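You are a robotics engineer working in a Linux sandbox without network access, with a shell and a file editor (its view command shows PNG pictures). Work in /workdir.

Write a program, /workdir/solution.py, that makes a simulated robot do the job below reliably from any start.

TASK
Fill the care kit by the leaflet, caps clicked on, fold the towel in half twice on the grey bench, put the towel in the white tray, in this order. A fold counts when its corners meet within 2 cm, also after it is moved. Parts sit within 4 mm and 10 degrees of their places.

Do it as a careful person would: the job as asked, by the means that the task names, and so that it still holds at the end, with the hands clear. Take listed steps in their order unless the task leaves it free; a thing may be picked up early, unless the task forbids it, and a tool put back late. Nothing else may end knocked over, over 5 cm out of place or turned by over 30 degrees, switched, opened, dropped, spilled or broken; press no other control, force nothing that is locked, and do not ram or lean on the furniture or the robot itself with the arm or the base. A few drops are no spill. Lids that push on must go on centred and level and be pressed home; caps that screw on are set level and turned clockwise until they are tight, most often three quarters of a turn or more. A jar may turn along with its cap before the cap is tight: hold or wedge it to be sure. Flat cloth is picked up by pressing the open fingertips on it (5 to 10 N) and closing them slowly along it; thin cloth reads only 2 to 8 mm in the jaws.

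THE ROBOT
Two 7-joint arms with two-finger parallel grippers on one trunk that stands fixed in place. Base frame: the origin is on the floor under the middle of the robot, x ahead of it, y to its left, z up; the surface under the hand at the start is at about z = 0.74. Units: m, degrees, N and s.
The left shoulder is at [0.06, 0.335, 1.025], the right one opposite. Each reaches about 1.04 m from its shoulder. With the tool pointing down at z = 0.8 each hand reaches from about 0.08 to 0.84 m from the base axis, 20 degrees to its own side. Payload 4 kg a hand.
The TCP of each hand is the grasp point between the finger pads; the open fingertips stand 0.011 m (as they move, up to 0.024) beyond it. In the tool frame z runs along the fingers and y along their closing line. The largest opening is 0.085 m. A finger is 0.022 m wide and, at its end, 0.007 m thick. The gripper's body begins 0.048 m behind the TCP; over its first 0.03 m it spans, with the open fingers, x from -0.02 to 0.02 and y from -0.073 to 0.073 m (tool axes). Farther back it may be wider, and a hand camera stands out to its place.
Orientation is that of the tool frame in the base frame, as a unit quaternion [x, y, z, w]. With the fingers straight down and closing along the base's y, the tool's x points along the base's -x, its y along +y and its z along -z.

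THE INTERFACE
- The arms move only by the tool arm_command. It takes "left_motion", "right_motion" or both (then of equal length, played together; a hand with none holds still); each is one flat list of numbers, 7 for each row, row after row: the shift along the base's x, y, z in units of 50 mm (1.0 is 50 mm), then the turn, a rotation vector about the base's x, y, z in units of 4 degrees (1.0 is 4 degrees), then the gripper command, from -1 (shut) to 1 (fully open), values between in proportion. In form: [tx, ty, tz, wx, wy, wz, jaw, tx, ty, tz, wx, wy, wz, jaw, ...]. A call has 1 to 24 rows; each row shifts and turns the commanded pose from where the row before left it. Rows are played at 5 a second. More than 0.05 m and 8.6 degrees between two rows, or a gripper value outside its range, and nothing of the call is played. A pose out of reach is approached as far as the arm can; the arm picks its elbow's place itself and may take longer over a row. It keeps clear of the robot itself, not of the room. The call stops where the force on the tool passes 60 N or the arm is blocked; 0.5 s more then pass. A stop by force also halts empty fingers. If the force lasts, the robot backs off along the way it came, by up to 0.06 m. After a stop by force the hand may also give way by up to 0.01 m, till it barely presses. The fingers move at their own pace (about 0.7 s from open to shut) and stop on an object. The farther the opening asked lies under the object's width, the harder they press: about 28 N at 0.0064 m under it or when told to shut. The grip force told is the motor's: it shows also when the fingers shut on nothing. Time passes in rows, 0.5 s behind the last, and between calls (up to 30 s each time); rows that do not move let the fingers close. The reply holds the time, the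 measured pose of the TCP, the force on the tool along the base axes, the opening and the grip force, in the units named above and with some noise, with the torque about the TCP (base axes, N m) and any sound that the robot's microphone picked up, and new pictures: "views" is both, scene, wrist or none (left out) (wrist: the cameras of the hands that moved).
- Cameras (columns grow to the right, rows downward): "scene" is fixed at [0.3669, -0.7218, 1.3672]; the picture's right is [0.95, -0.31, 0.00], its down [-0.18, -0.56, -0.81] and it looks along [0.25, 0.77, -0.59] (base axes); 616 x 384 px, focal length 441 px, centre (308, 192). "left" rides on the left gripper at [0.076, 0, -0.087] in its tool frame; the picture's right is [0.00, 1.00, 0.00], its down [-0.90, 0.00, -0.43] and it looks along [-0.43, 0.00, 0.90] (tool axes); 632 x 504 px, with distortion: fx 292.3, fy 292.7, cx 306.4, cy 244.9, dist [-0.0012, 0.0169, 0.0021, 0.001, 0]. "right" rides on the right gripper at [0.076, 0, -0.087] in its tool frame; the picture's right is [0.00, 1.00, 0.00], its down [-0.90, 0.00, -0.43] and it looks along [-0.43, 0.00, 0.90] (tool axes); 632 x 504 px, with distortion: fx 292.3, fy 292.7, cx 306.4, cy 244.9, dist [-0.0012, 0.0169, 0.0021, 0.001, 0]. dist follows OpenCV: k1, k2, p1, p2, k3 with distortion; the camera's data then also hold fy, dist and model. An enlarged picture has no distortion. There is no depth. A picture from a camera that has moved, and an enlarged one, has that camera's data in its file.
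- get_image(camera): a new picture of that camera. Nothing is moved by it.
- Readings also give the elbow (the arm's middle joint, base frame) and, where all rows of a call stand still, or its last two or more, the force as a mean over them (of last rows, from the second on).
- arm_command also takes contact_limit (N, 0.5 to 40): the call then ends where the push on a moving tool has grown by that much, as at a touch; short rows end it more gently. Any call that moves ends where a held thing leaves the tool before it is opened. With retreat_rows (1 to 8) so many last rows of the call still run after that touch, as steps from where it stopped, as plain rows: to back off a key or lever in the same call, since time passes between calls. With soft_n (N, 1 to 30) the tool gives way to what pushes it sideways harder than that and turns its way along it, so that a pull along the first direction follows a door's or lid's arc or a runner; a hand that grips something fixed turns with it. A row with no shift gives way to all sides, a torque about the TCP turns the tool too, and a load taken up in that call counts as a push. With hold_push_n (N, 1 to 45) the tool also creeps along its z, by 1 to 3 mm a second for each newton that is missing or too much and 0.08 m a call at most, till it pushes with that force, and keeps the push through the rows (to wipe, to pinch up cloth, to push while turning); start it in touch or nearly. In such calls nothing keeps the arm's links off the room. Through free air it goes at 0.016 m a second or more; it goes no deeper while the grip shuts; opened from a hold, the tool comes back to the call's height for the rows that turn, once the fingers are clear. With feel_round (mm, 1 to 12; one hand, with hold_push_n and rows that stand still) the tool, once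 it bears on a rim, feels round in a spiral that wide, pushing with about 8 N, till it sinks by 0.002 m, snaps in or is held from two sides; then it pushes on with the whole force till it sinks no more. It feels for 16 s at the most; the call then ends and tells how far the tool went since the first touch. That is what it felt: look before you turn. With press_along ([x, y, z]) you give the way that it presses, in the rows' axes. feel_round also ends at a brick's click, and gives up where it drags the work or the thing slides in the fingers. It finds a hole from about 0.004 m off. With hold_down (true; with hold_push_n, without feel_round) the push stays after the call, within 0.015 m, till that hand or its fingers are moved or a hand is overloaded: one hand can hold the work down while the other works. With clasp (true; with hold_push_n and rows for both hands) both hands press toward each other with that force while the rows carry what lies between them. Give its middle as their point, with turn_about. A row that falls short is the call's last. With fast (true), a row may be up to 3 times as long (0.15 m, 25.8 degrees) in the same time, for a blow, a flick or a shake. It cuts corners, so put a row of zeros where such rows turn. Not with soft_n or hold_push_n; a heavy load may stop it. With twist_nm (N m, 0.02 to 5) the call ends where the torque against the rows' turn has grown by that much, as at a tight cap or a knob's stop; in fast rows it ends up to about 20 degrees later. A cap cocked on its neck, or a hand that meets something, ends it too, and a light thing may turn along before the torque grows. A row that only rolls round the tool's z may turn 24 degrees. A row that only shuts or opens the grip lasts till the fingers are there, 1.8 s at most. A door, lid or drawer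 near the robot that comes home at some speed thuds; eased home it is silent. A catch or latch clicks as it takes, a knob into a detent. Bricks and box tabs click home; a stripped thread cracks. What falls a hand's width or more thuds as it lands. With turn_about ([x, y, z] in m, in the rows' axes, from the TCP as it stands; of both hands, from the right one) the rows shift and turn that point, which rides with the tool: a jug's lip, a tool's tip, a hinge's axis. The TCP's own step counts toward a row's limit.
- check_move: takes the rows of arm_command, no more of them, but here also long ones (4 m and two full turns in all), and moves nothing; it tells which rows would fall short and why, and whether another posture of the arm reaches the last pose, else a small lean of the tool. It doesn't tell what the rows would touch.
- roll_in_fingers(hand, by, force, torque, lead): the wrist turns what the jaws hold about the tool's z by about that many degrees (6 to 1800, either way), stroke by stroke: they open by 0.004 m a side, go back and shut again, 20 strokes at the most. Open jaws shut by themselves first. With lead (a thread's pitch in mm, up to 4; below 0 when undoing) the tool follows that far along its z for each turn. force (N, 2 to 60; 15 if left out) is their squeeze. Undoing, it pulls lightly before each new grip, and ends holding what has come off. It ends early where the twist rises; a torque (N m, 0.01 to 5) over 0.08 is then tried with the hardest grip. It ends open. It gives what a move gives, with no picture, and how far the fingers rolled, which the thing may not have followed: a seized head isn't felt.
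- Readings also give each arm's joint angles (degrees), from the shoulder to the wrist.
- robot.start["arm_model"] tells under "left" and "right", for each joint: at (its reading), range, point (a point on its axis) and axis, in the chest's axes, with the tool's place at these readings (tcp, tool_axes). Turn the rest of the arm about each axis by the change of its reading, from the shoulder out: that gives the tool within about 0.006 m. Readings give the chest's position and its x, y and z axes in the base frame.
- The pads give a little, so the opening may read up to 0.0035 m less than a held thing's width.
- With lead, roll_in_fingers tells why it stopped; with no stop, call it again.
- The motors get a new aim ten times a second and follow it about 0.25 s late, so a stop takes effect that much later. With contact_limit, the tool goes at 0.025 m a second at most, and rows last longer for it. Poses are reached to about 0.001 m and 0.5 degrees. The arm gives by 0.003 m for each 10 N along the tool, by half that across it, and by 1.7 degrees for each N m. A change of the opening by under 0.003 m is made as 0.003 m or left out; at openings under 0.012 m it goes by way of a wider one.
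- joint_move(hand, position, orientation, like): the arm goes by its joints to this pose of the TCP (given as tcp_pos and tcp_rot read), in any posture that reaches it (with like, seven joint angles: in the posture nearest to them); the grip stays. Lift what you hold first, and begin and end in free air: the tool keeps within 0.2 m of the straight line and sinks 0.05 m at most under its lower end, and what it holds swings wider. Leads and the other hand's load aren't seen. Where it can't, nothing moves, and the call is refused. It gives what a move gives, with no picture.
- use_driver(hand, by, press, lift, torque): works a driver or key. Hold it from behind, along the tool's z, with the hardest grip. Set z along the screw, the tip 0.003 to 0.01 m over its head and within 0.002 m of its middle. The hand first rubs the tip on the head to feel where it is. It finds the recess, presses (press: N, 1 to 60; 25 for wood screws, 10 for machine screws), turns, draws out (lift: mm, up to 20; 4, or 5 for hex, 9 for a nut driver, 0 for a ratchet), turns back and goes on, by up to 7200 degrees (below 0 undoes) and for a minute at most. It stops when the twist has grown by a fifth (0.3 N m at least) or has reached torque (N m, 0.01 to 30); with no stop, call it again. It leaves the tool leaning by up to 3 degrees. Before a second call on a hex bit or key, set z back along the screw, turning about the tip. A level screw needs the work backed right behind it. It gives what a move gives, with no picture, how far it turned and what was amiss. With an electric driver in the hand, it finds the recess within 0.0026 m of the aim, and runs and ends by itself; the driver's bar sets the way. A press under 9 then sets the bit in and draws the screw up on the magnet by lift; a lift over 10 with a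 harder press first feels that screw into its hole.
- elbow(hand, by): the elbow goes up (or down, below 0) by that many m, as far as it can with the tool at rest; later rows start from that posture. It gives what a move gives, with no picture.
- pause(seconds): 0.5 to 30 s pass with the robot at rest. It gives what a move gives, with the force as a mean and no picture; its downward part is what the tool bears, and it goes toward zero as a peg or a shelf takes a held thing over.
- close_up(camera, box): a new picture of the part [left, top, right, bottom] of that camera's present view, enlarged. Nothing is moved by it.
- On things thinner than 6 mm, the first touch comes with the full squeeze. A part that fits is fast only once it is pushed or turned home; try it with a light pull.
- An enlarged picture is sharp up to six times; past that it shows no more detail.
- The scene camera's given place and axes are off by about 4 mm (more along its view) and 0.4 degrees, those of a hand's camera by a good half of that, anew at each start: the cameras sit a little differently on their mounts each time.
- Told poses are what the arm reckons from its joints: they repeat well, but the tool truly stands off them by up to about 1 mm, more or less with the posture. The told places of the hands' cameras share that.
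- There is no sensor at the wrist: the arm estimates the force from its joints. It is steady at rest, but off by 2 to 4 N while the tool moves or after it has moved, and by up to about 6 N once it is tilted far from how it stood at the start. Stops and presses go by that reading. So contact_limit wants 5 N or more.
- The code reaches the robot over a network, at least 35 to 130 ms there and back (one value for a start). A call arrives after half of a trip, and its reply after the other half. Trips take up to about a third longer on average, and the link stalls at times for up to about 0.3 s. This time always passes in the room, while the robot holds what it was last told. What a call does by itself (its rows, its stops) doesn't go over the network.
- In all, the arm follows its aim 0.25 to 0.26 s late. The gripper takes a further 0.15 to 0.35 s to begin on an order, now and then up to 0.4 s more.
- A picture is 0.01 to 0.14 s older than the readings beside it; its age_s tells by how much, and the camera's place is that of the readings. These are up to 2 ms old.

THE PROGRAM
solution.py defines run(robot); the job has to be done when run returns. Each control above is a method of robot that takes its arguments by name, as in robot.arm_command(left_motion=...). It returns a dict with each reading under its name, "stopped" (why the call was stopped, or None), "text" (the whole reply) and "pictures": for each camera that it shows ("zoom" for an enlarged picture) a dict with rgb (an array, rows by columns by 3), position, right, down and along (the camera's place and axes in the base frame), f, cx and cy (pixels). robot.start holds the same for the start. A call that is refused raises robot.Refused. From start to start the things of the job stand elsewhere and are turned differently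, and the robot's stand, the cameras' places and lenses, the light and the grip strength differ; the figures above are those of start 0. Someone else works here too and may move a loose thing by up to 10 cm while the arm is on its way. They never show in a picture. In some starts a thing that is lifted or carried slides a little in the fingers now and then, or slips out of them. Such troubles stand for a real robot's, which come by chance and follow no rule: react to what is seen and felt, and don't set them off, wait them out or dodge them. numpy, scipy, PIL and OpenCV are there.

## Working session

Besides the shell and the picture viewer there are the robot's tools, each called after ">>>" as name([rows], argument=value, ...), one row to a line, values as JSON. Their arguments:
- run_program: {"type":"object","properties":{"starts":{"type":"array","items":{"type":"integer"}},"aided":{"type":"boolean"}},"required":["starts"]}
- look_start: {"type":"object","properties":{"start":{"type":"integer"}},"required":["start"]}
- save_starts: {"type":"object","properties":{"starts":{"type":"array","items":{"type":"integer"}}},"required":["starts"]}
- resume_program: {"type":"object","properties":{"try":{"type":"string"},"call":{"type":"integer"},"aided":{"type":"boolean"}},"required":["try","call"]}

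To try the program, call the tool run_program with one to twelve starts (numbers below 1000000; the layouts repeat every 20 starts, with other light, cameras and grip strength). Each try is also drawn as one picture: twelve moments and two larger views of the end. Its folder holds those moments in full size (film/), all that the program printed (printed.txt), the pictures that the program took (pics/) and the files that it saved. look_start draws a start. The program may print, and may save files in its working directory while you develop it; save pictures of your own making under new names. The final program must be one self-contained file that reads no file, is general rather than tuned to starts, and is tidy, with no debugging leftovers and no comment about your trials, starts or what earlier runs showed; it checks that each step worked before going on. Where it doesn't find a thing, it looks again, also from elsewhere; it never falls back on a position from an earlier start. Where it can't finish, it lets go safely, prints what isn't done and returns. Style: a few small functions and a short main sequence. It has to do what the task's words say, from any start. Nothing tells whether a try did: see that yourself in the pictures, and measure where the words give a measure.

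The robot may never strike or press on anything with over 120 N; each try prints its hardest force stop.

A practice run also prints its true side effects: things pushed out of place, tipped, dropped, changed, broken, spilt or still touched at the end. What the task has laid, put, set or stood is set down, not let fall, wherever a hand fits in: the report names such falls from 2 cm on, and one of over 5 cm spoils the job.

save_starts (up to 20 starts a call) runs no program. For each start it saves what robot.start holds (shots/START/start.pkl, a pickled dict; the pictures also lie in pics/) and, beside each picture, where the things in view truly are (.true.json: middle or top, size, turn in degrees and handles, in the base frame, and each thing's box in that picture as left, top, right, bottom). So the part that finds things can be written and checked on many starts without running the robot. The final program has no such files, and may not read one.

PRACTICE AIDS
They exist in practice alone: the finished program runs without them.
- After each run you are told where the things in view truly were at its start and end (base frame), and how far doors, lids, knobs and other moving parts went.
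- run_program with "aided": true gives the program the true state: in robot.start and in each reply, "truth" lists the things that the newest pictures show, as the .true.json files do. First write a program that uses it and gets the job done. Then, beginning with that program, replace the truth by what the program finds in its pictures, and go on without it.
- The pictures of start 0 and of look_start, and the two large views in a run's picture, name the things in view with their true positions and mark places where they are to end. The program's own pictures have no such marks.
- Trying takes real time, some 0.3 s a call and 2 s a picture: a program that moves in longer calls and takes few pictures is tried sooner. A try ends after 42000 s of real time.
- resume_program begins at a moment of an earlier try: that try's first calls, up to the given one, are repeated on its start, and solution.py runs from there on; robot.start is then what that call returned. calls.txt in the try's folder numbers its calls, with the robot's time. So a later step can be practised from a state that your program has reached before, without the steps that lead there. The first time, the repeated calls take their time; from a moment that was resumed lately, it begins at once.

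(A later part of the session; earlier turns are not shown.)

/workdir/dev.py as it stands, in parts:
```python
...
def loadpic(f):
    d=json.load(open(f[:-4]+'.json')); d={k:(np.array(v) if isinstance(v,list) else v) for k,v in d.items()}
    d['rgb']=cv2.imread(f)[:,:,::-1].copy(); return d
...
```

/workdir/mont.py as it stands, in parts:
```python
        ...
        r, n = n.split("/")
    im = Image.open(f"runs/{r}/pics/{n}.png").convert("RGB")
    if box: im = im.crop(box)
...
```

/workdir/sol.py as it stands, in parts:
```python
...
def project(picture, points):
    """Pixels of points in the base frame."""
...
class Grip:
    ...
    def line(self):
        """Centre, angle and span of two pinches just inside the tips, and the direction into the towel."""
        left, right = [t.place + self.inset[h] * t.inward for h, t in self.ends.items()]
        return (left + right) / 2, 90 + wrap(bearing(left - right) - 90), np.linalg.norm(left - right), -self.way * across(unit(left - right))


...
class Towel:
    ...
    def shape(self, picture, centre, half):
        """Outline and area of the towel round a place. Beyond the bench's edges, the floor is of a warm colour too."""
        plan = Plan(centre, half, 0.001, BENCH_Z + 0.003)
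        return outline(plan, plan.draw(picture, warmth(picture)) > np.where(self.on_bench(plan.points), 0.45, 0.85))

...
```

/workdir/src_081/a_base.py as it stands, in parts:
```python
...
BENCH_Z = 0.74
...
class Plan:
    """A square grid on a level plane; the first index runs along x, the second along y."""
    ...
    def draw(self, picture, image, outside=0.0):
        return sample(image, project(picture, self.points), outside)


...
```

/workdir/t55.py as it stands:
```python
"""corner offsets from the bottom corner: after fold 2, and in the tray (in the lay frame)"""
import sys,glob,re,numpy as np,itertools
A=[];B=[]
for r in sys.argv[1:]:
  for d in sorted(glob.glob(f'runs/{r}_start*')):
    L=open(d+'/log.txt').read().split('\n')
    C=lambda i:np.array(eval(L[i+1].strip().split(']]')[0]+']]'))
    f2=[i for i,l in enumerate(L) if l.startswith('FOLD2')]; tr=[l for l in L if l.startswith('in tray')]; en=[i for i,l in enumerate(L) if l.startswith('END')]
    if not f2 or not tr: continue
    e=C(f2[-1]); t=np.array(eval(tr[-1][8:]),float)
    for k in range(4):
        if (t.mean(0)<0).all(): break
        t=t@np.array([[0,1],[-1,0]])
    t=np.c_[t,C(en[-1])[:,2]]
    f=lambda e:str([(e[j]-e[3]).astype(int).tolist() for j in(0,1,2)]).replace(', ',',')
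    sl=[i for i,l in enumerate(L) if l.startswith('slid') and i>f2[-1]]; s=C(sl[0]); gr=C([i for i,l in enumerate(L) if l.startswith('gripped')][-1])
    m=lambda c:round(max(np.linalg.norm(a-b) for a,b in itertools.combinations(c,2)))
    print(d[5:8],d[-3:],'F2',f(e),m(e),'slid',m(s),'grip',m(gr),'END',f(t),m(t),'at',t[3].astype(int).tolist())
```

View /workdir/viz/a.png

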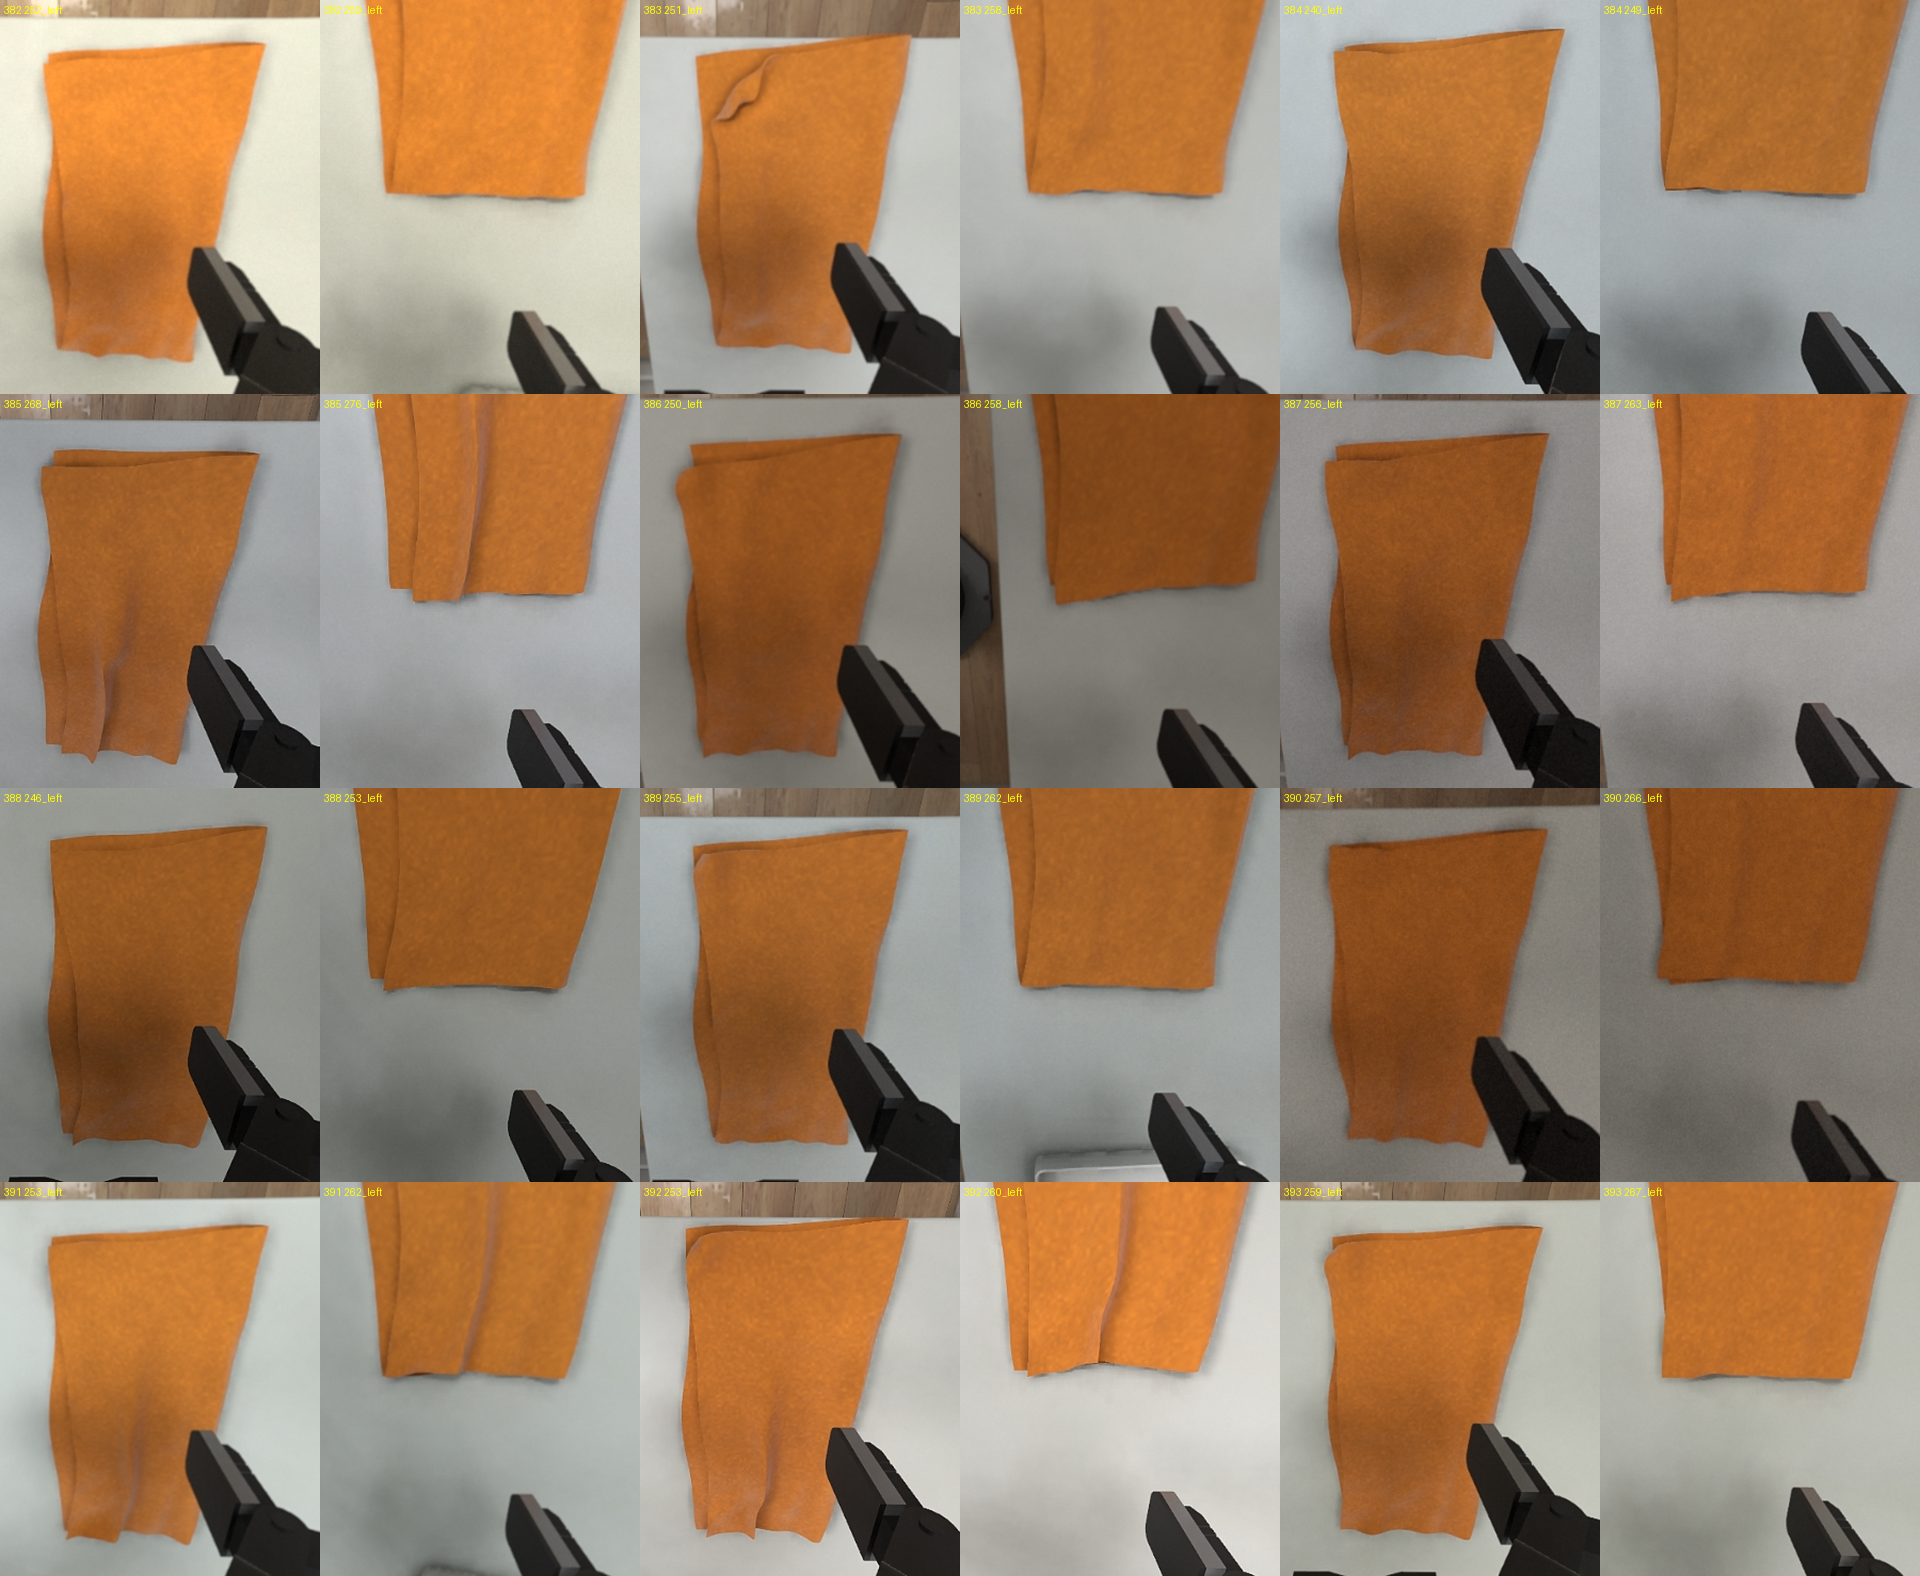

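```bash
cd /workdir; grep -n "class Plan" -A28 src/a_base.py; grep -n "def balanced" -B12 -A8 src/*.py | head -60; cat > pv2.py <<'EOF'
"""plan views of stored pictures: RUN/name ... (towel found by warmth)"""
import sys,numpy as np,cv2,dev,sol
from sol import *
tiles=[]; cols=int(sys.argv[1]); half=float(sys.argv[2])
for a in sys.argv[3:]:
    a,xy=a.split('@'); r,n=a.split('/'); p=dev.loadpic(f'runs/{r}/pics/{n}.png'); c=np.array(eval(xy))
    plan=Plan(c,half,half/240,BENCH_Z+0.003)
    im=plan.draw(p,p['rgb'].astype(np.float32))
    im=np.clip(im,0,255).astype(np.uint8)[::-1,::-1,::-1].copy()
    N=im.shape[0]; s=half/240
    for g in np.arange(np.ceil((c[0]-half)*50),(c[0]+half)*50)/50:
        v=int(N/2-(g-c[0])/s); cv2.line(im,(0,v),(6,v),(0,0,0),1); cv2.putText(im,f'{g*1000:.0f}',(8,v+4),0,0.35,(0,0,0),1)
        for h in np.arange(np.ceil((c[1]-half)*50),(c[1]+half)*50)/50:
            u=int(N/2-(h-c[1])/s); cv2.circle(im,(u,v),1,(255,0,0),-1)
    for h in np.arange(np.ceil((c[1]-half)*50),(c[1]+half)*50)/50:
        u=int(N/2-(h-c[1])/s); cv2.putText(im,f'{h*1000:.0f}',(u-10,N-4),0,0.33,(0,0,0),1)
    cv2.putText(im,r[-3:]+' '+n,(60,12),0,0.45,(255,0,0),1); tiles.append(im)
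while len(tiles)%cols: tiles.append(tiles[0]*0)
cv2.imwrite('viz/a.png',np.vstack([np.hstack(tiles[i:i+cols]) for i in range(0,len(tiles),cols)]))
EOF
./build.sh; for n in 268_left 274_left 276_left 286_left 300_left 306_left 335_right; do python3 -c "
import json;d=json.load(open('runs/081_start385/pics/$n.json'));print('$n',d['position'])"; done
```

```text
292:class Plan:
293-    """A square grid on a level plane; the first index runs along x, the second along y."""
294-
295-    def __init__(self, centre, half, cell, z):
296-        self.cell, self.z = cell, z
297-        self.size = 2 * int(round(half / cell)) + 1
298-        self.origin = np.asarray(centre, float)[:2] - cell * (self.size // 2)
299-        self.points = at_height(self.place(np.moveaxis(np.indices((self.size, self.size)), 0, -1)), z)
300-
301-    def place(self, index):
302-        return self.origin + self.cell * np.asarray(index)
303-
304-    def index(self, xy):
305-        return (np.asarray(xy)[..., :2] - self.origin) / self.cell
306-
307-    def draw(self, picture, image, outside=0.0):
308-        return sample(image, project(picture, self.points), outside)
309-
310-
311-def remounted(picture, mount):
312-    """The picture with its camera shifted and turned in its own axes."""
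313-    axes = np.array([picture["right"], picture["down"], picture["along"]])
314-    right, down, along = Rotation.from_rotvec(mount[3:]).as_matrix().T @ axes
315-    return dict(picture, position=picture["position"] + mount[:3] @ axes, right=right, down=down, along=along)
316-
317-
318-def in_view(picture, pixels):
319-    """Which pixels lie in the picture and clear of the fingers."""
320-    rows, columns = picture["rgb"].shape[:2]
src/a_base.py-367-    """The colour of the commonest plain, nearly grey surface in a picture."""
src/a_base.py-368-    rgb = cv2.GaussianBlur(picture["rgb"].astype(np.float32), (0, 0), 2)[::4, ::4].reshape(-1, 3) + 4
src/a_base.py-369-    tint = np.log(rgb[:, [0, 2]] / rgb[:, [1]])
src/a_base.py-370-    grey = (np.abs(tint).max(axis=1) < 0.28) & (rgb[:, 1] > 0.5 * np.percentile(rgb[:, 1], 90))
src/a_base.py-371-    if grey.sum() < 50:
src/a_base.py-372-        return np.full(3, 160.0)
src/a_base.py-373-    votes, *edges = np.histogram2d(*tint[grey].T, bins=56, range=[[-0.28, 0.28]] * 2)
src/a_base.py-374-    peak = np.unravel_index(ndimage.gaussian_filter(votes, 1.0).argmax(), votes.shape)
src/a_base.py-375-    mode = np.array([edge[k] + 0.005 for edge, k in zip(edges, peak)])
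src/a_base.py-376-    return np.median(rgb[grey & (np.abs(tint - mode).max(axis=1) < 0.04)], axis=0)
src/a_base.py-377-
src/a_base.py-378-
src/a_base.py:379:def balanced(picture, white=None, blur=0.8):
src/a_base.py-380-    """The picture's colours relative to the bench's."""
src/a_base.py-381-    rgb = cv2.GaussianBlur(picture["rgb"].astype(np.float32), (0, 0), blur) + 4
src/a_base.py-382-    return (rgb / (bench_colour(picture) if white is None else white)).astype(np.float32)
src/a_base.py-383-
src/a_base.py-384-
src/a_base.py-385-def view_pose(target, distance, yaw, lean=0.0, off_axis=0.0, opening=OPEN):
src/a_base.py-386-    """A pose whose camera has the target off_axis degrees above the middle of its picture.
src/a_base.py-387-    The fingers lean toward the camera's side by lean degrees."""
268_left [0.3462, 0.2899, 0.9786]
274_left [0.3497, 0.3224, 0.9798]
276_left [0.3372, 0.0919, 0.9797]
286_left [0.3986, 0.1481, 1.0399]
300_left [0.3513, 0.2338, 1.0401]
306_left [0.3516, 0.234, 1.0396]
335_right [0.5017, -0.4179, 1.0372]
```

```bash
cd /workdir; R=081_start385; python3 pv2.py 4 0.12 $R/268_left@0.39,0.25 $R/274_left@0.39,0.28 $R/276_left@0.39,0.13 $R/286_left@0.39,0.14 $R/300_left@0.38,0.26 $R/306_left@0.38,0.26 $R/335_right@0.50,-0.42
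```

```text
(no output)
```

View /workdir/viz/a.png

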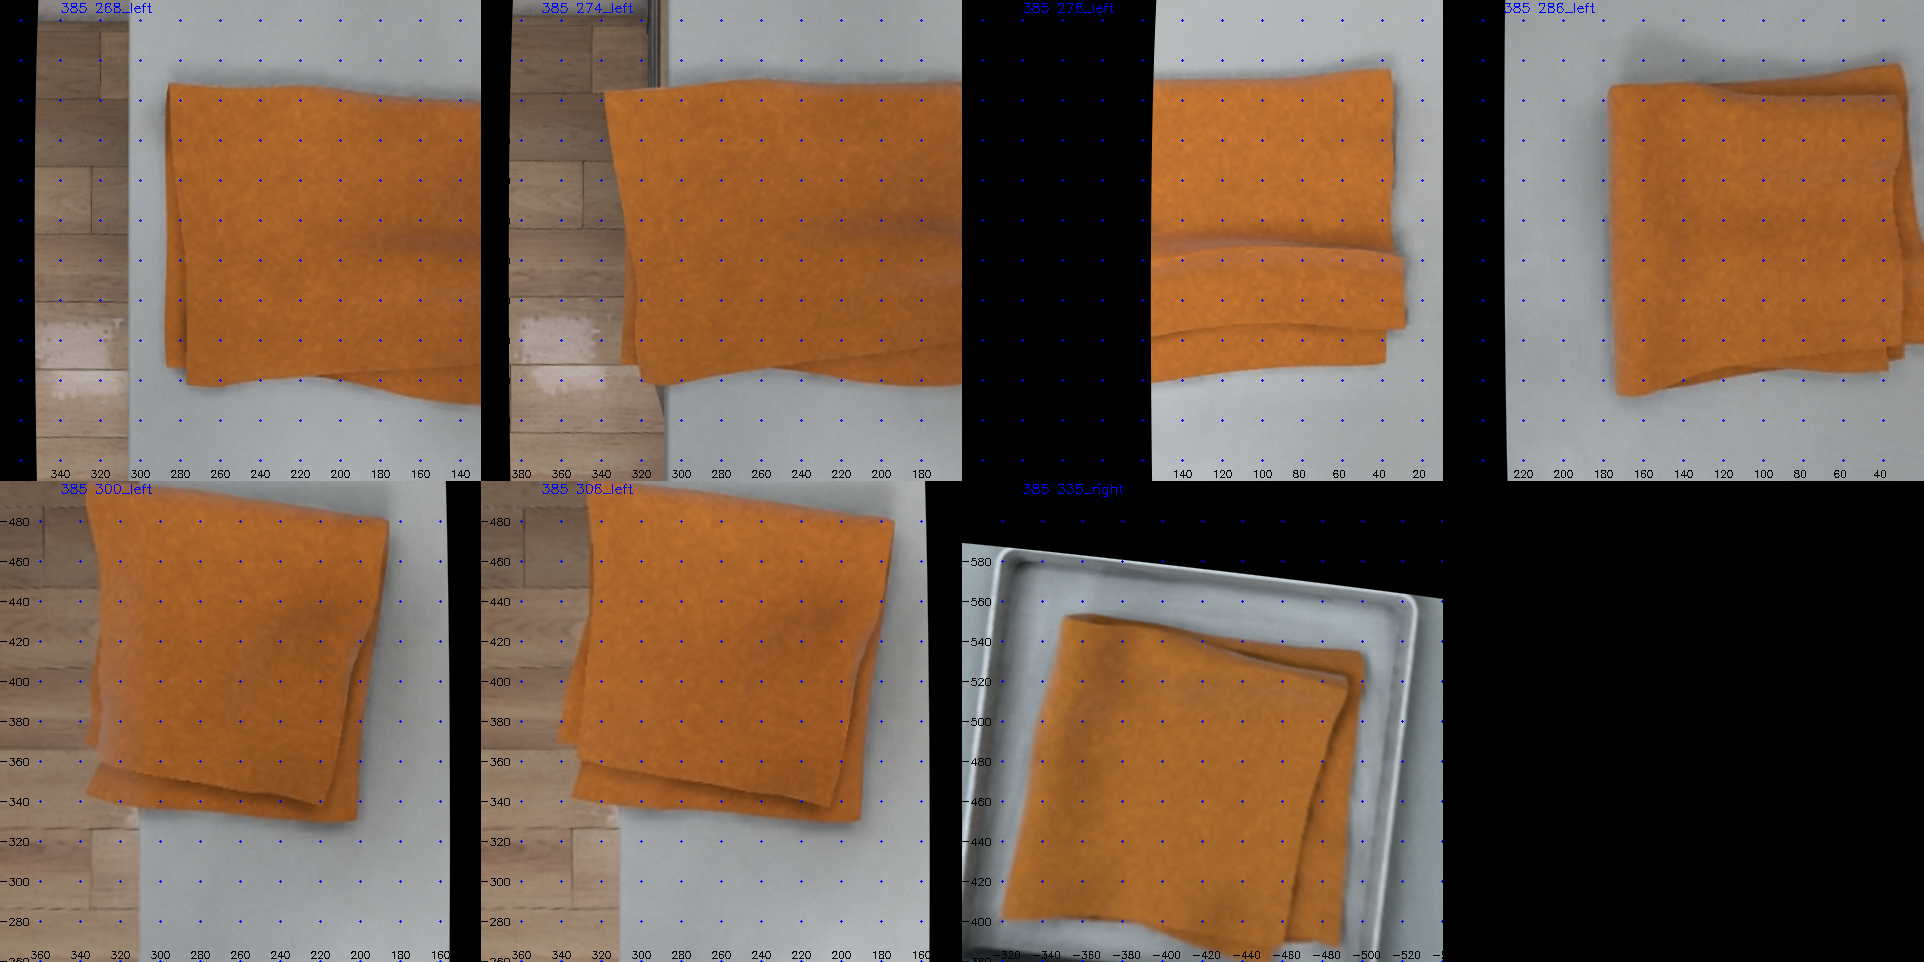

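```bash
cd /workdir; python3 t55.py 077 080; cat t62.py | head -30; cat > t64.py <<'EOF'
"""movement of the bottom corners in fold 2"""
import sys,glob,numpy as np,itertools
for r in sys.argv[1:]:
  for d in sorted(glob.glob(f'runs/{r}_start*')):
    try: L=open(d+'/log.txt').read().split('\n')
    except: continue
    C=lambda i:np.array(eval(L[i+1].strip().split(']]')[0]+']]'))
    idx=lambda s:[i for i,l in enumerate(L) if l.startswith(s)]
    if not idx('FOLD2'): continue
    f2=idx('FOLD2')[-1]; ov=[j for j in idx('over') if j<f2][-1]; g=[j for j in idx('gripped') if j<ov][-1]; st=[j for j,l in enumerate(L) if 'stack err' in l and j<g][-1]
    fi=[j for j in idx('find') if j<st][-1]
    a,b,c,e=C(fi),C(g),C(ov),C(f2); o=np.argsort(a[:,1]); lo=o[:2][np.argsort(a[o[:2],2])][0]
    print(d[5:8],d[-3:],'bottom: gripped',(b[lo]-a[lo])[:2].tolist(),'over',(c[lo]-a[lo])[:2].tolist(),'F2',(e[lo]-a[lo])[:2].tolist(),'| left pair over',[(c[k]-a[lo]).tolist() for k in sorted(o[2:])],'F2',[(e[k]-a[lo]).tolist() for k in sorted(o[2:])],L[st].strip()[9:],[l.strip()[8:] for l in L[g:ov] if 'left off' in l])
EOF
python3 t64.py 077 080 | sed 's/, /,/g'
```

```text
077 332 F2 [[-8,-1,6],[1,-8,7],[1,-3,8]] 11 slid 13 grip 23 END [[-8,-1,4],[-4,0,7],[-1,3,7]] 9 at [-75, -77, 5]
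077 333 F2 [[0,-4,6],[6,-10,11],[9,-11,10]] 17 slid 25 grip 18 END [[-4,-1,5],[0,-2,8],[1,0,10]] 10 at [-74, -69, 5]
077 334 F2 [[-2,-2,4],[-5,-3,8],[5,-8,8]] 12 slid 19 grip 18 END [[-9,1,5],[-10,4,6],[-7,3,7]] 12 at [-65, -73, 5]
077 335 F2 [[-3,-3,4],[8,5,13],[3,-6,17]] 18 slid 28 grip 31 END [[-6,0,6],[3,15,7],[-9,7,9]] 18 at [-72, -75, 5]
077 336 F2 [[-14,6,1],[10,6,19],[-8,0,8]] 30 slid 31 grip 29 END [[-11,-1,-1],[2,12,16],[-11,6,6]] 25 at [-62, -78, 7]
077 337 F2 [[2,-3,3],[9,-2,15],[8,-2,17]] 19 slid 28 grip 22 END [[1,1,2],[2,2,11],[5,7,9]] 12 at [-76, -79, 5]
077 338 F2 [[-9,-3,2],[4,-9,11],[6,-11,12]] 20 slid 29 grip 22 END [[-11,-4,3],[-4,-6,8],[-4,-1,8]] 12 at [-74, -72, 5]
077 339 F2 [[-6,1,6],[4,-3,12],[-3,-1,11]] 13 slid 18 grip 19 END [[-8,2,5],[-3,3,10],[-9,10,8]] 16 at [-71, -80, 5]
077 340 F2 [[-2,1,2],[5,-4,7],[8,-4,8]] 13 slid 18 grip 19 END [[-3,1,3],[-3,3,5],[0,7,7]] 10 at [-78, -83, 5]
077 341 F2 [[8,2,2],[35,18,22],[6,-7,12]] 45 slid 49 grip 46 END [[5,1,-4],[37,16,16],[11,-11,13]] 43 at [-91, -67, 9]
077 342 F2 [[4,-5,6],[8,-6,13],[11,-6,14]] 19 slid 30 grip 19 END [[-1,0,4],[8,-2,9],[6,3,9]] 12 at [-82, -73, 5]
077 343 F2 [[2,-4,10],[32,12,3],[10,-6,8]] 35 slid 35 grip 35 END [[-1,-2,7],[14,14,3],[-1,8,6]] 22 at [-80, -82, 5]
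080 370 F2 [[8,-4,3],[6,-4,5],[3,-8,7]] 11 slid 31 grip 16 END [[8,-1,3],[7,3,4],[4,2,6]] 9 at [-81, -75, 5]
080 371 F2 [[5,-2,2],[2,-5,2],[7,-9,10]] 15 slid 25 grip 16 END [[1,11,-1],[0,9,1],[-1,11,3]] 11 at [-76, -114, 34]
080 372 F2 [[-1,-6,0],[10,-5,13],[8,-6,15]] 18 slid 27 grip 20 END [[-6,-3,3],[3,-5,12],[3,1,12]] 13 at [-77, -75, 6]
080 373 F2 [[-4,-4,4],[8,3,12],[6,0,15]] 16 slid 25 grip 21 END [[-6,-4,5],[-2,2,8],[-2,6,8]] 11 at [-74, -81, 5]
080 374 F2 [[9,-3,3],[3,-1,6],[5,-10,5]] 12 slid 34 grip 18 END [[1,-2,3],[-6,10,4],[-6,2,5]] 14 at [-74, -75, 5]
080 375 F2 [[-9,0,-10],[-8,6,-10],[-3,-11,5]] 23 slid 39 grip 35 END [[4,-5,-6],[9,-1,-7],[2,-7,1]] 12 at [-85, -63, 12]
080 376 F2 [[1,-6,6],[6,1,14],[9,-6,12]] 16 slid 27 grip 21 END [[-3,-3,5],[-4,10,10],[3,8,7]] 15 at [-72, -81, 5]
080 377 F2 [[-5,0,1],[7,1,13],[4,1,15]] 17 slid 26 grip 20 END [[-6,0,1],[2,3,11],[0,7,9]] 13 at [-74, -79, 5]
080 378 F2 [[4,-8,1],[12,-1,13],[3,-7,18]] 20 slid 26 grip 24 END [[2,-5,0],[3,3,6],[-1,3,9]] 12 at [-78, -70, 5]
080 379 F2 [[3,-7,2],[6,-11,10],[2,-7,9]] 16 slid 25 grip 24 END [[-1,-1,3],[0,-1,8],[-3,5,8]] 10 at [-79, -78, 5]
080 380 F2 [[-12,7,1],[4,-3,8],[-1,8,7]] 20 slid 23 grip 21 END [[-14,6,-7],[3,4,6],[-2,12,-4]] 21 at [-75, -71, 25]
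080 381 F2 [[-2,-4,5],[9,-5,19],[12,-6,19]] 23 slid 25 grip 25 END [[-5,-1,7],[4,-1,14],[4,7,11]] 15 at [-80, -79, 5]
"""corner spread from END corner lists"""
import numpy as np,itertools
E={382:[[0.496,-0.181,0.747],[0.497,-0.181,0.751],[0.5,-0.18,0.752],[0.496,-0.178,0.745]],
383:[[0.421,-0.53,0.747],[0.445,-0.519,0.748],[0.422,-0.522,0.747],[0.421,-0.53,0.745]],
384:[[0.35,-0.434,0.749],[0.351,-0.431,0.751],[0.362,-0.429,0.751],[0.356,-0.439,0.745]],
385:[[0.389,-0.487,0.751],[0.38,-0.452,0.752],[0.389,-0.459,0.75],[0.39,-0.475,0.745]],
386:[[0.448,-0.328,0.748],[0.45,-0.319,0.755],[0.456,-0.328,0.751],[0.454,-0.312,0.745]],
387:[[0.77,-0.378,0.75],[0.779,-0.394,0.756],[0.77,-0.389,0.755],[0.77,-0.392,0.745]],
388:[[0.255,-0.551,0.748],[0.248,-0.537,0.747],[0.247,-0.543,0.748],[0.244,-0.54,0.745]],
389:[[0.448,-0.059,0.746],[0.449,-0.06,0.755],[0.452,-0.059,0.755],[0.45,-0.058,0.745]],
390:[[0.278,-0.478,0.748],[0.277,-0.48,0.751],[0.285,-0.477,0.752],[0.279,-0.49,0.745]],
391:[[0.528,-0.276,0.749],[0.529,-0.283,0.747],[0.529,-0.284,0.75],[0.521,-0.273,0.745]],
392:[[0.275,-0.407,0.746],[0.272,-0.403,0.757],[0.271,-0.4,0.757],[0.277,-0.401,0.745]],
393:[[0.373,-0.48,0.749],[0.375,-0.477,0.755],[0.38,-0.473,0.751],[0.384,-0.478,0.745]]}
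for s,c in E.items():
    c=np.array(c)*1000; print(s,round(max(np.linalg.norm(a-b) for a,b in itertools.combinations(c,2)),1))
077 332 bottom: gripped [0,0] over [0,-1] F2 [0,-1] | left pair over [[4,-8,15],[5,-5,25]] F2 [[1,-9,7],[1,-4,8]]  [[-5,-1],[0,-2]] [' [[-55,-6,-23],[-54,-7,-23]] w 2.4']
077 333 bottom: gripped [0,0] over [-1,-3] F2 [-1,-2] | left pair over [[5,-7,19],[10,-12,27]] F2 [[5,-12,11],[8,-13,10]]  [[-4,1],[-1,-3]] [' [[-54,-10,-21],[-50,-11,-27]] w 2.9']
077 334 bottom: gripped [0,0] over [0,0] F2 [0,0] | left pair over [[-4,2,19],[7,-6,27]] F2 [[-5,-3,8],[5,-8,8]]  [[-1,-2],[-1,-2]] [' [[-61,-6,-15],[-52,-7,-25]] w 2.7']
077 335 bottom: gripped [0,0] over [-1,-1] F2 [-1,-1] | left pair over [[6,8,19],[4,-5,29]] F2 [[7,4,13],[2,-7,17]]  [[-4,-2],[-1,-2]] [' [[-54,-3,-11],[-57,-10,-20]] w 2.4']
077 336 bottom: gripped [0,0] over [0,-1] F2 [0,-1] | left pair over [[23,14,40],[6,-6,13]] F2 [[24,-1,17],[6,-7,6]]  [[-14,5],[0,0]] [' [[-34,-17,-24],[-57,5,-27]] w 2.4']
077 337 bottom: gripped [0,0] over [0,0] F2 [0,0] | left pair over [[10,1,23],[9,-1,27]] F2 [[9,-2,15],[8,-2,17]]  [[-8,-1],[0,-1]] [' [[-47,-7,-19],[-49,-12,-22]] w 2.9']
077 338 bottom: gripped [0,0] over [0,-1] F2 [0,-1] | left pair over [[6,-5,21],[7,-9,27]] F2 [[4,-10,11],[6,-12,12]]  [[3,-2],[0,-4]] [' [[-54,-9,-19],[-54,-13,-22]] w 2.2']
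077 339 bottom: gripped [0,1] over [0,-2] F2 [0,-2] | left pair over [[4,1,26],[-1,0,31]] F2 [[4,-5,12],[-3,-3,11]]  [[-6,1],[-1,-2]] [' [[-49,-8,-21],[-54,-10,-22]] w 2.5']
077 340 bottom: gripped [0,0] over [0,-1] F2 [0,-1] | left pair over [[4,-3,16],[9,-5,24]] F2 [[5,-5,7],[8,-5,8]]  [[0,0],[2,-2]] [' [[-56,-6,-18],[-53,-7,-22]] w 2.8']
077 341 bottom: gripped [0,0] over [-1,-2] F2 [-2,-2] | left pair over [[39,27,16],[6,-4,26]] F2 [[33,16,22],[4,-9,12]]  [[0,-1],[-7,-2]] [' [[-19,-9,4],[-56,-8,-20]] w 2.4']
077 342 bottom: gripped [0,0] over [0,0] F2 [0,0] | left pair over [[9,-2,22],[12,-5,27]] F2 [[8,-6,13],[11,-6,14]]  [[-6,6],[2,1]] [' [[-55,-6,-19],[-52,-8,-24]] w 2.7']
077 343 bottom: gripped [0,1] over [0,1] F2 [0,1] | left pair over [[32,13,3],[6,-5,23]] F2 [[32,13,3],[10,-5,8]]  [[-4,-1],[0,-3]] [' [[-46,9,-18],[-55,-3,-22]] w 2.7']
080 370 bottom: gripped [0,0] over [-1,-2] F2 [-1,-2] | left pair over [[5,-1,19],[2,-7,25]] F2 [[5,-6,5],[2,-10,7]]  [[-11,0],[0,-3]] [' [[-53,-4,-13],[-57,-10,-23]] w 2.4']
080 371 bottom: gripped [0,0] over [0,-1] F2 [0,-1] | left pair over [[2,-4,14],[8,-6,25]] F2 [[2,-6,2],[7,-10,10]]  [[-8,-2],[-1,-2]] [' [[-57,0,-18],[-51,-9,-23]] w 2.7']
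080 372 bottom: gripped [0,0] over [0,0] F2 [0,0] | left pair over [[10,-3,21],[10,-7,25]] F2 [[10,-5,13],[8,-6,15]]  [[-8,-1],[-1,-4]] [' [[-50,-8,-19],[-51,-12,-23]] w 2.4']
080 373 bottom: gripped [0,0] over [0,-2] F2 [0,-2] | left pair over [[7,5,20],[7,0,27]] F2 [[8,1,12],[6,-2,15]]  [[0,0],[0,-1]] [' [[-52,-4,-17],[-51,-9,-24]] w 2.4']
080 374 bottom: gripped [0,0] over [0,-1] F2 [0,-1] | left pair over [[4,4,20],[8,-6,29]] F2 [[3,-2,6],[5,-11,5]]  [[-10,0],[0,-2]] [' [[-56,-5,-11],[-54,-10,-24]] w 2.5']
080 375 bottom: gripped [-1,1] over [-1,0] F2 [-3,0] | left pair over [[1,-11,30],[5,-3,16]] F2 [[2,-17,15],[5,-6,10]]  [[-2,-3],[-3,-8]] [' [[-54,-11,-23],[-53,-1,-9]] w 2.3']
080 376 bottom: gripped [0,0] over [0,0] F2 [-1,0] | left pair over [[6,4,18],[8,-4,24]] F2 [[5,1,14],[8,-6,12]]  [[-8,-2],[0,-3]] [' [[-55,-7,-10],[-52,-9,-22]] w 2.3']
080 377 bottom: gripped [0,0] over [0,-1] F2 [0,0] | left pair over [[7,5,18],[6,0,23]] F2 [[7,1,13],[4,1,15]]  [[-1,0],[2,-1]] [' [[-51,-5,-15],[-52,-10,-20]] w 2.7']
080 378 bottom: gripped [0,0] over [0,0] F2 [0,0] | left pair over [[11,4,19],[7,-2,35]] F2 [[12,-1,13],[3,-7,18]]  [[-14,4],[-1,-2]] [' [[-48,-7,-14],[-54,-13,-24]] w 2.6']
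080 379 bottom: gripped [0,0] over [0,0] F2 [0,0] | left pair over [[5,-7,25],[3,-6,24]] F2 [[6,-11,10],[2,-7,9]]  [[-8,0],[1,-2]] [' [[-52,-9,-23],[-56,-11,-21]] w 2.6']
080 380 bottom: gripped [0,1] over [0,0] F2 [0,1] | left pair over [[7,3,20],[1,11,22]] F2 [[4,-2,8],[-1,9,7]]  [[-6,10],[2,2]] [' [[-50,0,-24],[-53,-3,-16]] w 2.8']
080 381 bottom: gripped [0,0] over [0,-1] F2 [0,-1] | left pair over [[5,-5,27],[9,-7,30]] F2 [[9,-6,19],[12,-7,19]]  [[-4,-2],[-1,-2]] [' [[-53,-9,-23],[-49,-9,-23]] w 2.5']
```

```bash
cd /workdir; ls runs/077_start343/snap* | sed 's/.*snap_//' | tr '\n' ' '; grep -n "left off\|right off\|^gripped\|^FOLD1\|^landed\|   edge\|near err" runs/077_start343/log.txt | cut -c1-170; python3 - <<'EOF'
import glob,pickle,numpy as np,cv2,dev
from sol import *
tiles=[]
def tile(p,c,lab,corners=None):
    u,v=project(p,np.array(c))
    im=p['rgb'][:,:,::-1].copy()
    if corners is not None:
        for j,(a,b) in enumerate(project(p,corners)):
            if abs(a)<5000 and abs(b)<5000: cv2.circle(im,(int(a),int(b)),1,[(0,0,255),(0,255,0),(255,0,0),(255,0,255)][j],-1)
    im=cv2.getRectSubPix(im,(130,130),(float(u),float(v))); im=cv2.resize(im,(380,380),interpolation=cv2.INTER_CUBIC)
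    cv2.putText(im,lab,(3,12),0,0.45,(255,255,255),1); tiles.append(im)
for f in sorted(glob.glob('runs/077_start343/snap_*.pkl')):
    d=pickle.load(open(f,'rb'))
    if d['tag'] in('find','gripped') and 'left' in d['wide']:
        p=d['wide']['left']; c=d['corners'][1]
        u,v=project(p,c)
        if 0<u<632 and 0<v<504: tile(p,c,'343 '+f[-14:-4],d['corners'])
tiles=tiles[-7:]
for n,(u,v) in(('222_left',(270,195)),('229_left',(290,100)),('251_left',(315,140))):
    im=cv2.imread(f'runs/081_start383/pics/{n}.png'); im=cv2.resize(cv2.getRectSubPix(im,(130,130),(u,v)),(380,380),interpolation=cv2.INTER_CUBIC); cv2.putText(im,'383 '+n,(3,12),0,0.45,(255,255,255),1); tiles.append(im)
while len(tiles)%5: tiles.append(tiles[0]*0)
cv2.imwrite('viz/a.png',np.vstack([np.hstack(tiles[i:i+5]) for i in range(0,len(tiles),5)]))
EOF
```

```text
00_look.pkl 01_lifted.pkl 02_look.pkl 03_find.pkl 04_rightgrip.pkl 05_find.pkl 06_find.pkl 07_gripped.pkl 08_lifted.pkl 09_off.pkl 10_look.pkl 11_find.pkl 12_rightgrip.pkl 13_find.pkl 14_find.pkl 15_gripped.pkl 16_lifted.pkl 17_arc.pkl 18_arc.pkl 19_off.pkl 20_FOLD1.pkl 21_find.pkl 22_find.pkl 23_find.pkl 24_gripped.pkl 25_over.pkl 26_off.pkl 27_find.pkl 28_FOLD2.pkl 29_find.pkl 30_gripped.pkl 31_offered.pkl 32_combed.pkl 33_passed.pkl 34_laid.pkl 35_off.pkl 36_END.pkl 176:    right off [[-26, 1, -22]] w 1.6
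184:   edge -0.001 overhang 0.024 0.024
187:gripped    t360.5 real1076 stop=None |l [0.429, 0.336, 0.75] F[1.4, -1.7, 7.8] w2.0 |r [0.421, 0.056, 0.779] F[-0.6, -1.1, -2.6] w1.6
189:    left off [[-29, 1, -20]] w 2.0
213:    right off [[-26, -11, -23]] w 1.6
221:   edge -0.004 overhang 0.016 0.016
224:gripped    t439.3 real1512 stop=None |l [0.426, 0.328, 0.758] F[0.3, -4.2, 5.1] w2.0 |r [0.423, 0.049, 0.779] F[-1.1, -0.2, -1.9] w1.6
226:    left off [[-10, 12, -5]] w 2.0
236:   near err [([0, 0], 'z', 5, 'gap', 3), ([4, -2], 'z', 1, 'gap', 0)] 293
239:   near err [([0, -1], 'z', 5, 'gap', 3), ([3, -1], 'z', 1, 'gap', 0)] 291
240:landed     t464.2 real1660 stop=None |l [0.452, 0.282, 0.769] F[2.3, -1.7, 5.4] w2.0 |r [0.46, -0.005, 0.769] F[-0.4, -1.2, -0.6] w1.6
246:FOLD1      t485.1 real1712 stop=None |l [0.396, 0.14, 1.094] F[1.7, 0.7, 3.3] w85.0 |r [0.481, -0.55, 1.02] F[0.4, 0.3, -1.7] w85.0
256:   edge -0.001 overhang 0.022 0.022
263:gripped    t512.1 real1782 stop=None |l [0.485, 0.337, 0.75] F[0.6, -3.1, 8.0] w2.7 |r [0.481, -0.55, 1.02] F[-0.9, 1.0, -1.0] w85.0
265:    left off [[-46, 9, -18], [-55, -3, -22]] w 2.7
281:   edge 0.0 overhang 0.035 0.031
284:gripped    t557.2 real1975 stop=None |l [0.478, 0.337, 0.751] F[0.5, -4.4, 8.6] w4.3 |r [0.48, -0.55, 1.02] F[0.1, 1.2, -1.5] w85.0
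286:    left off [[-47, -1, -31], [-33, 3, 0], [-45, 10, -30], [-40, -12, -28]] w 4.3
291:    right off [[-20, -1, -29], [-8, -1, -17], [-20, -2, -29], [-23, 0, -26]] w 4.7
```

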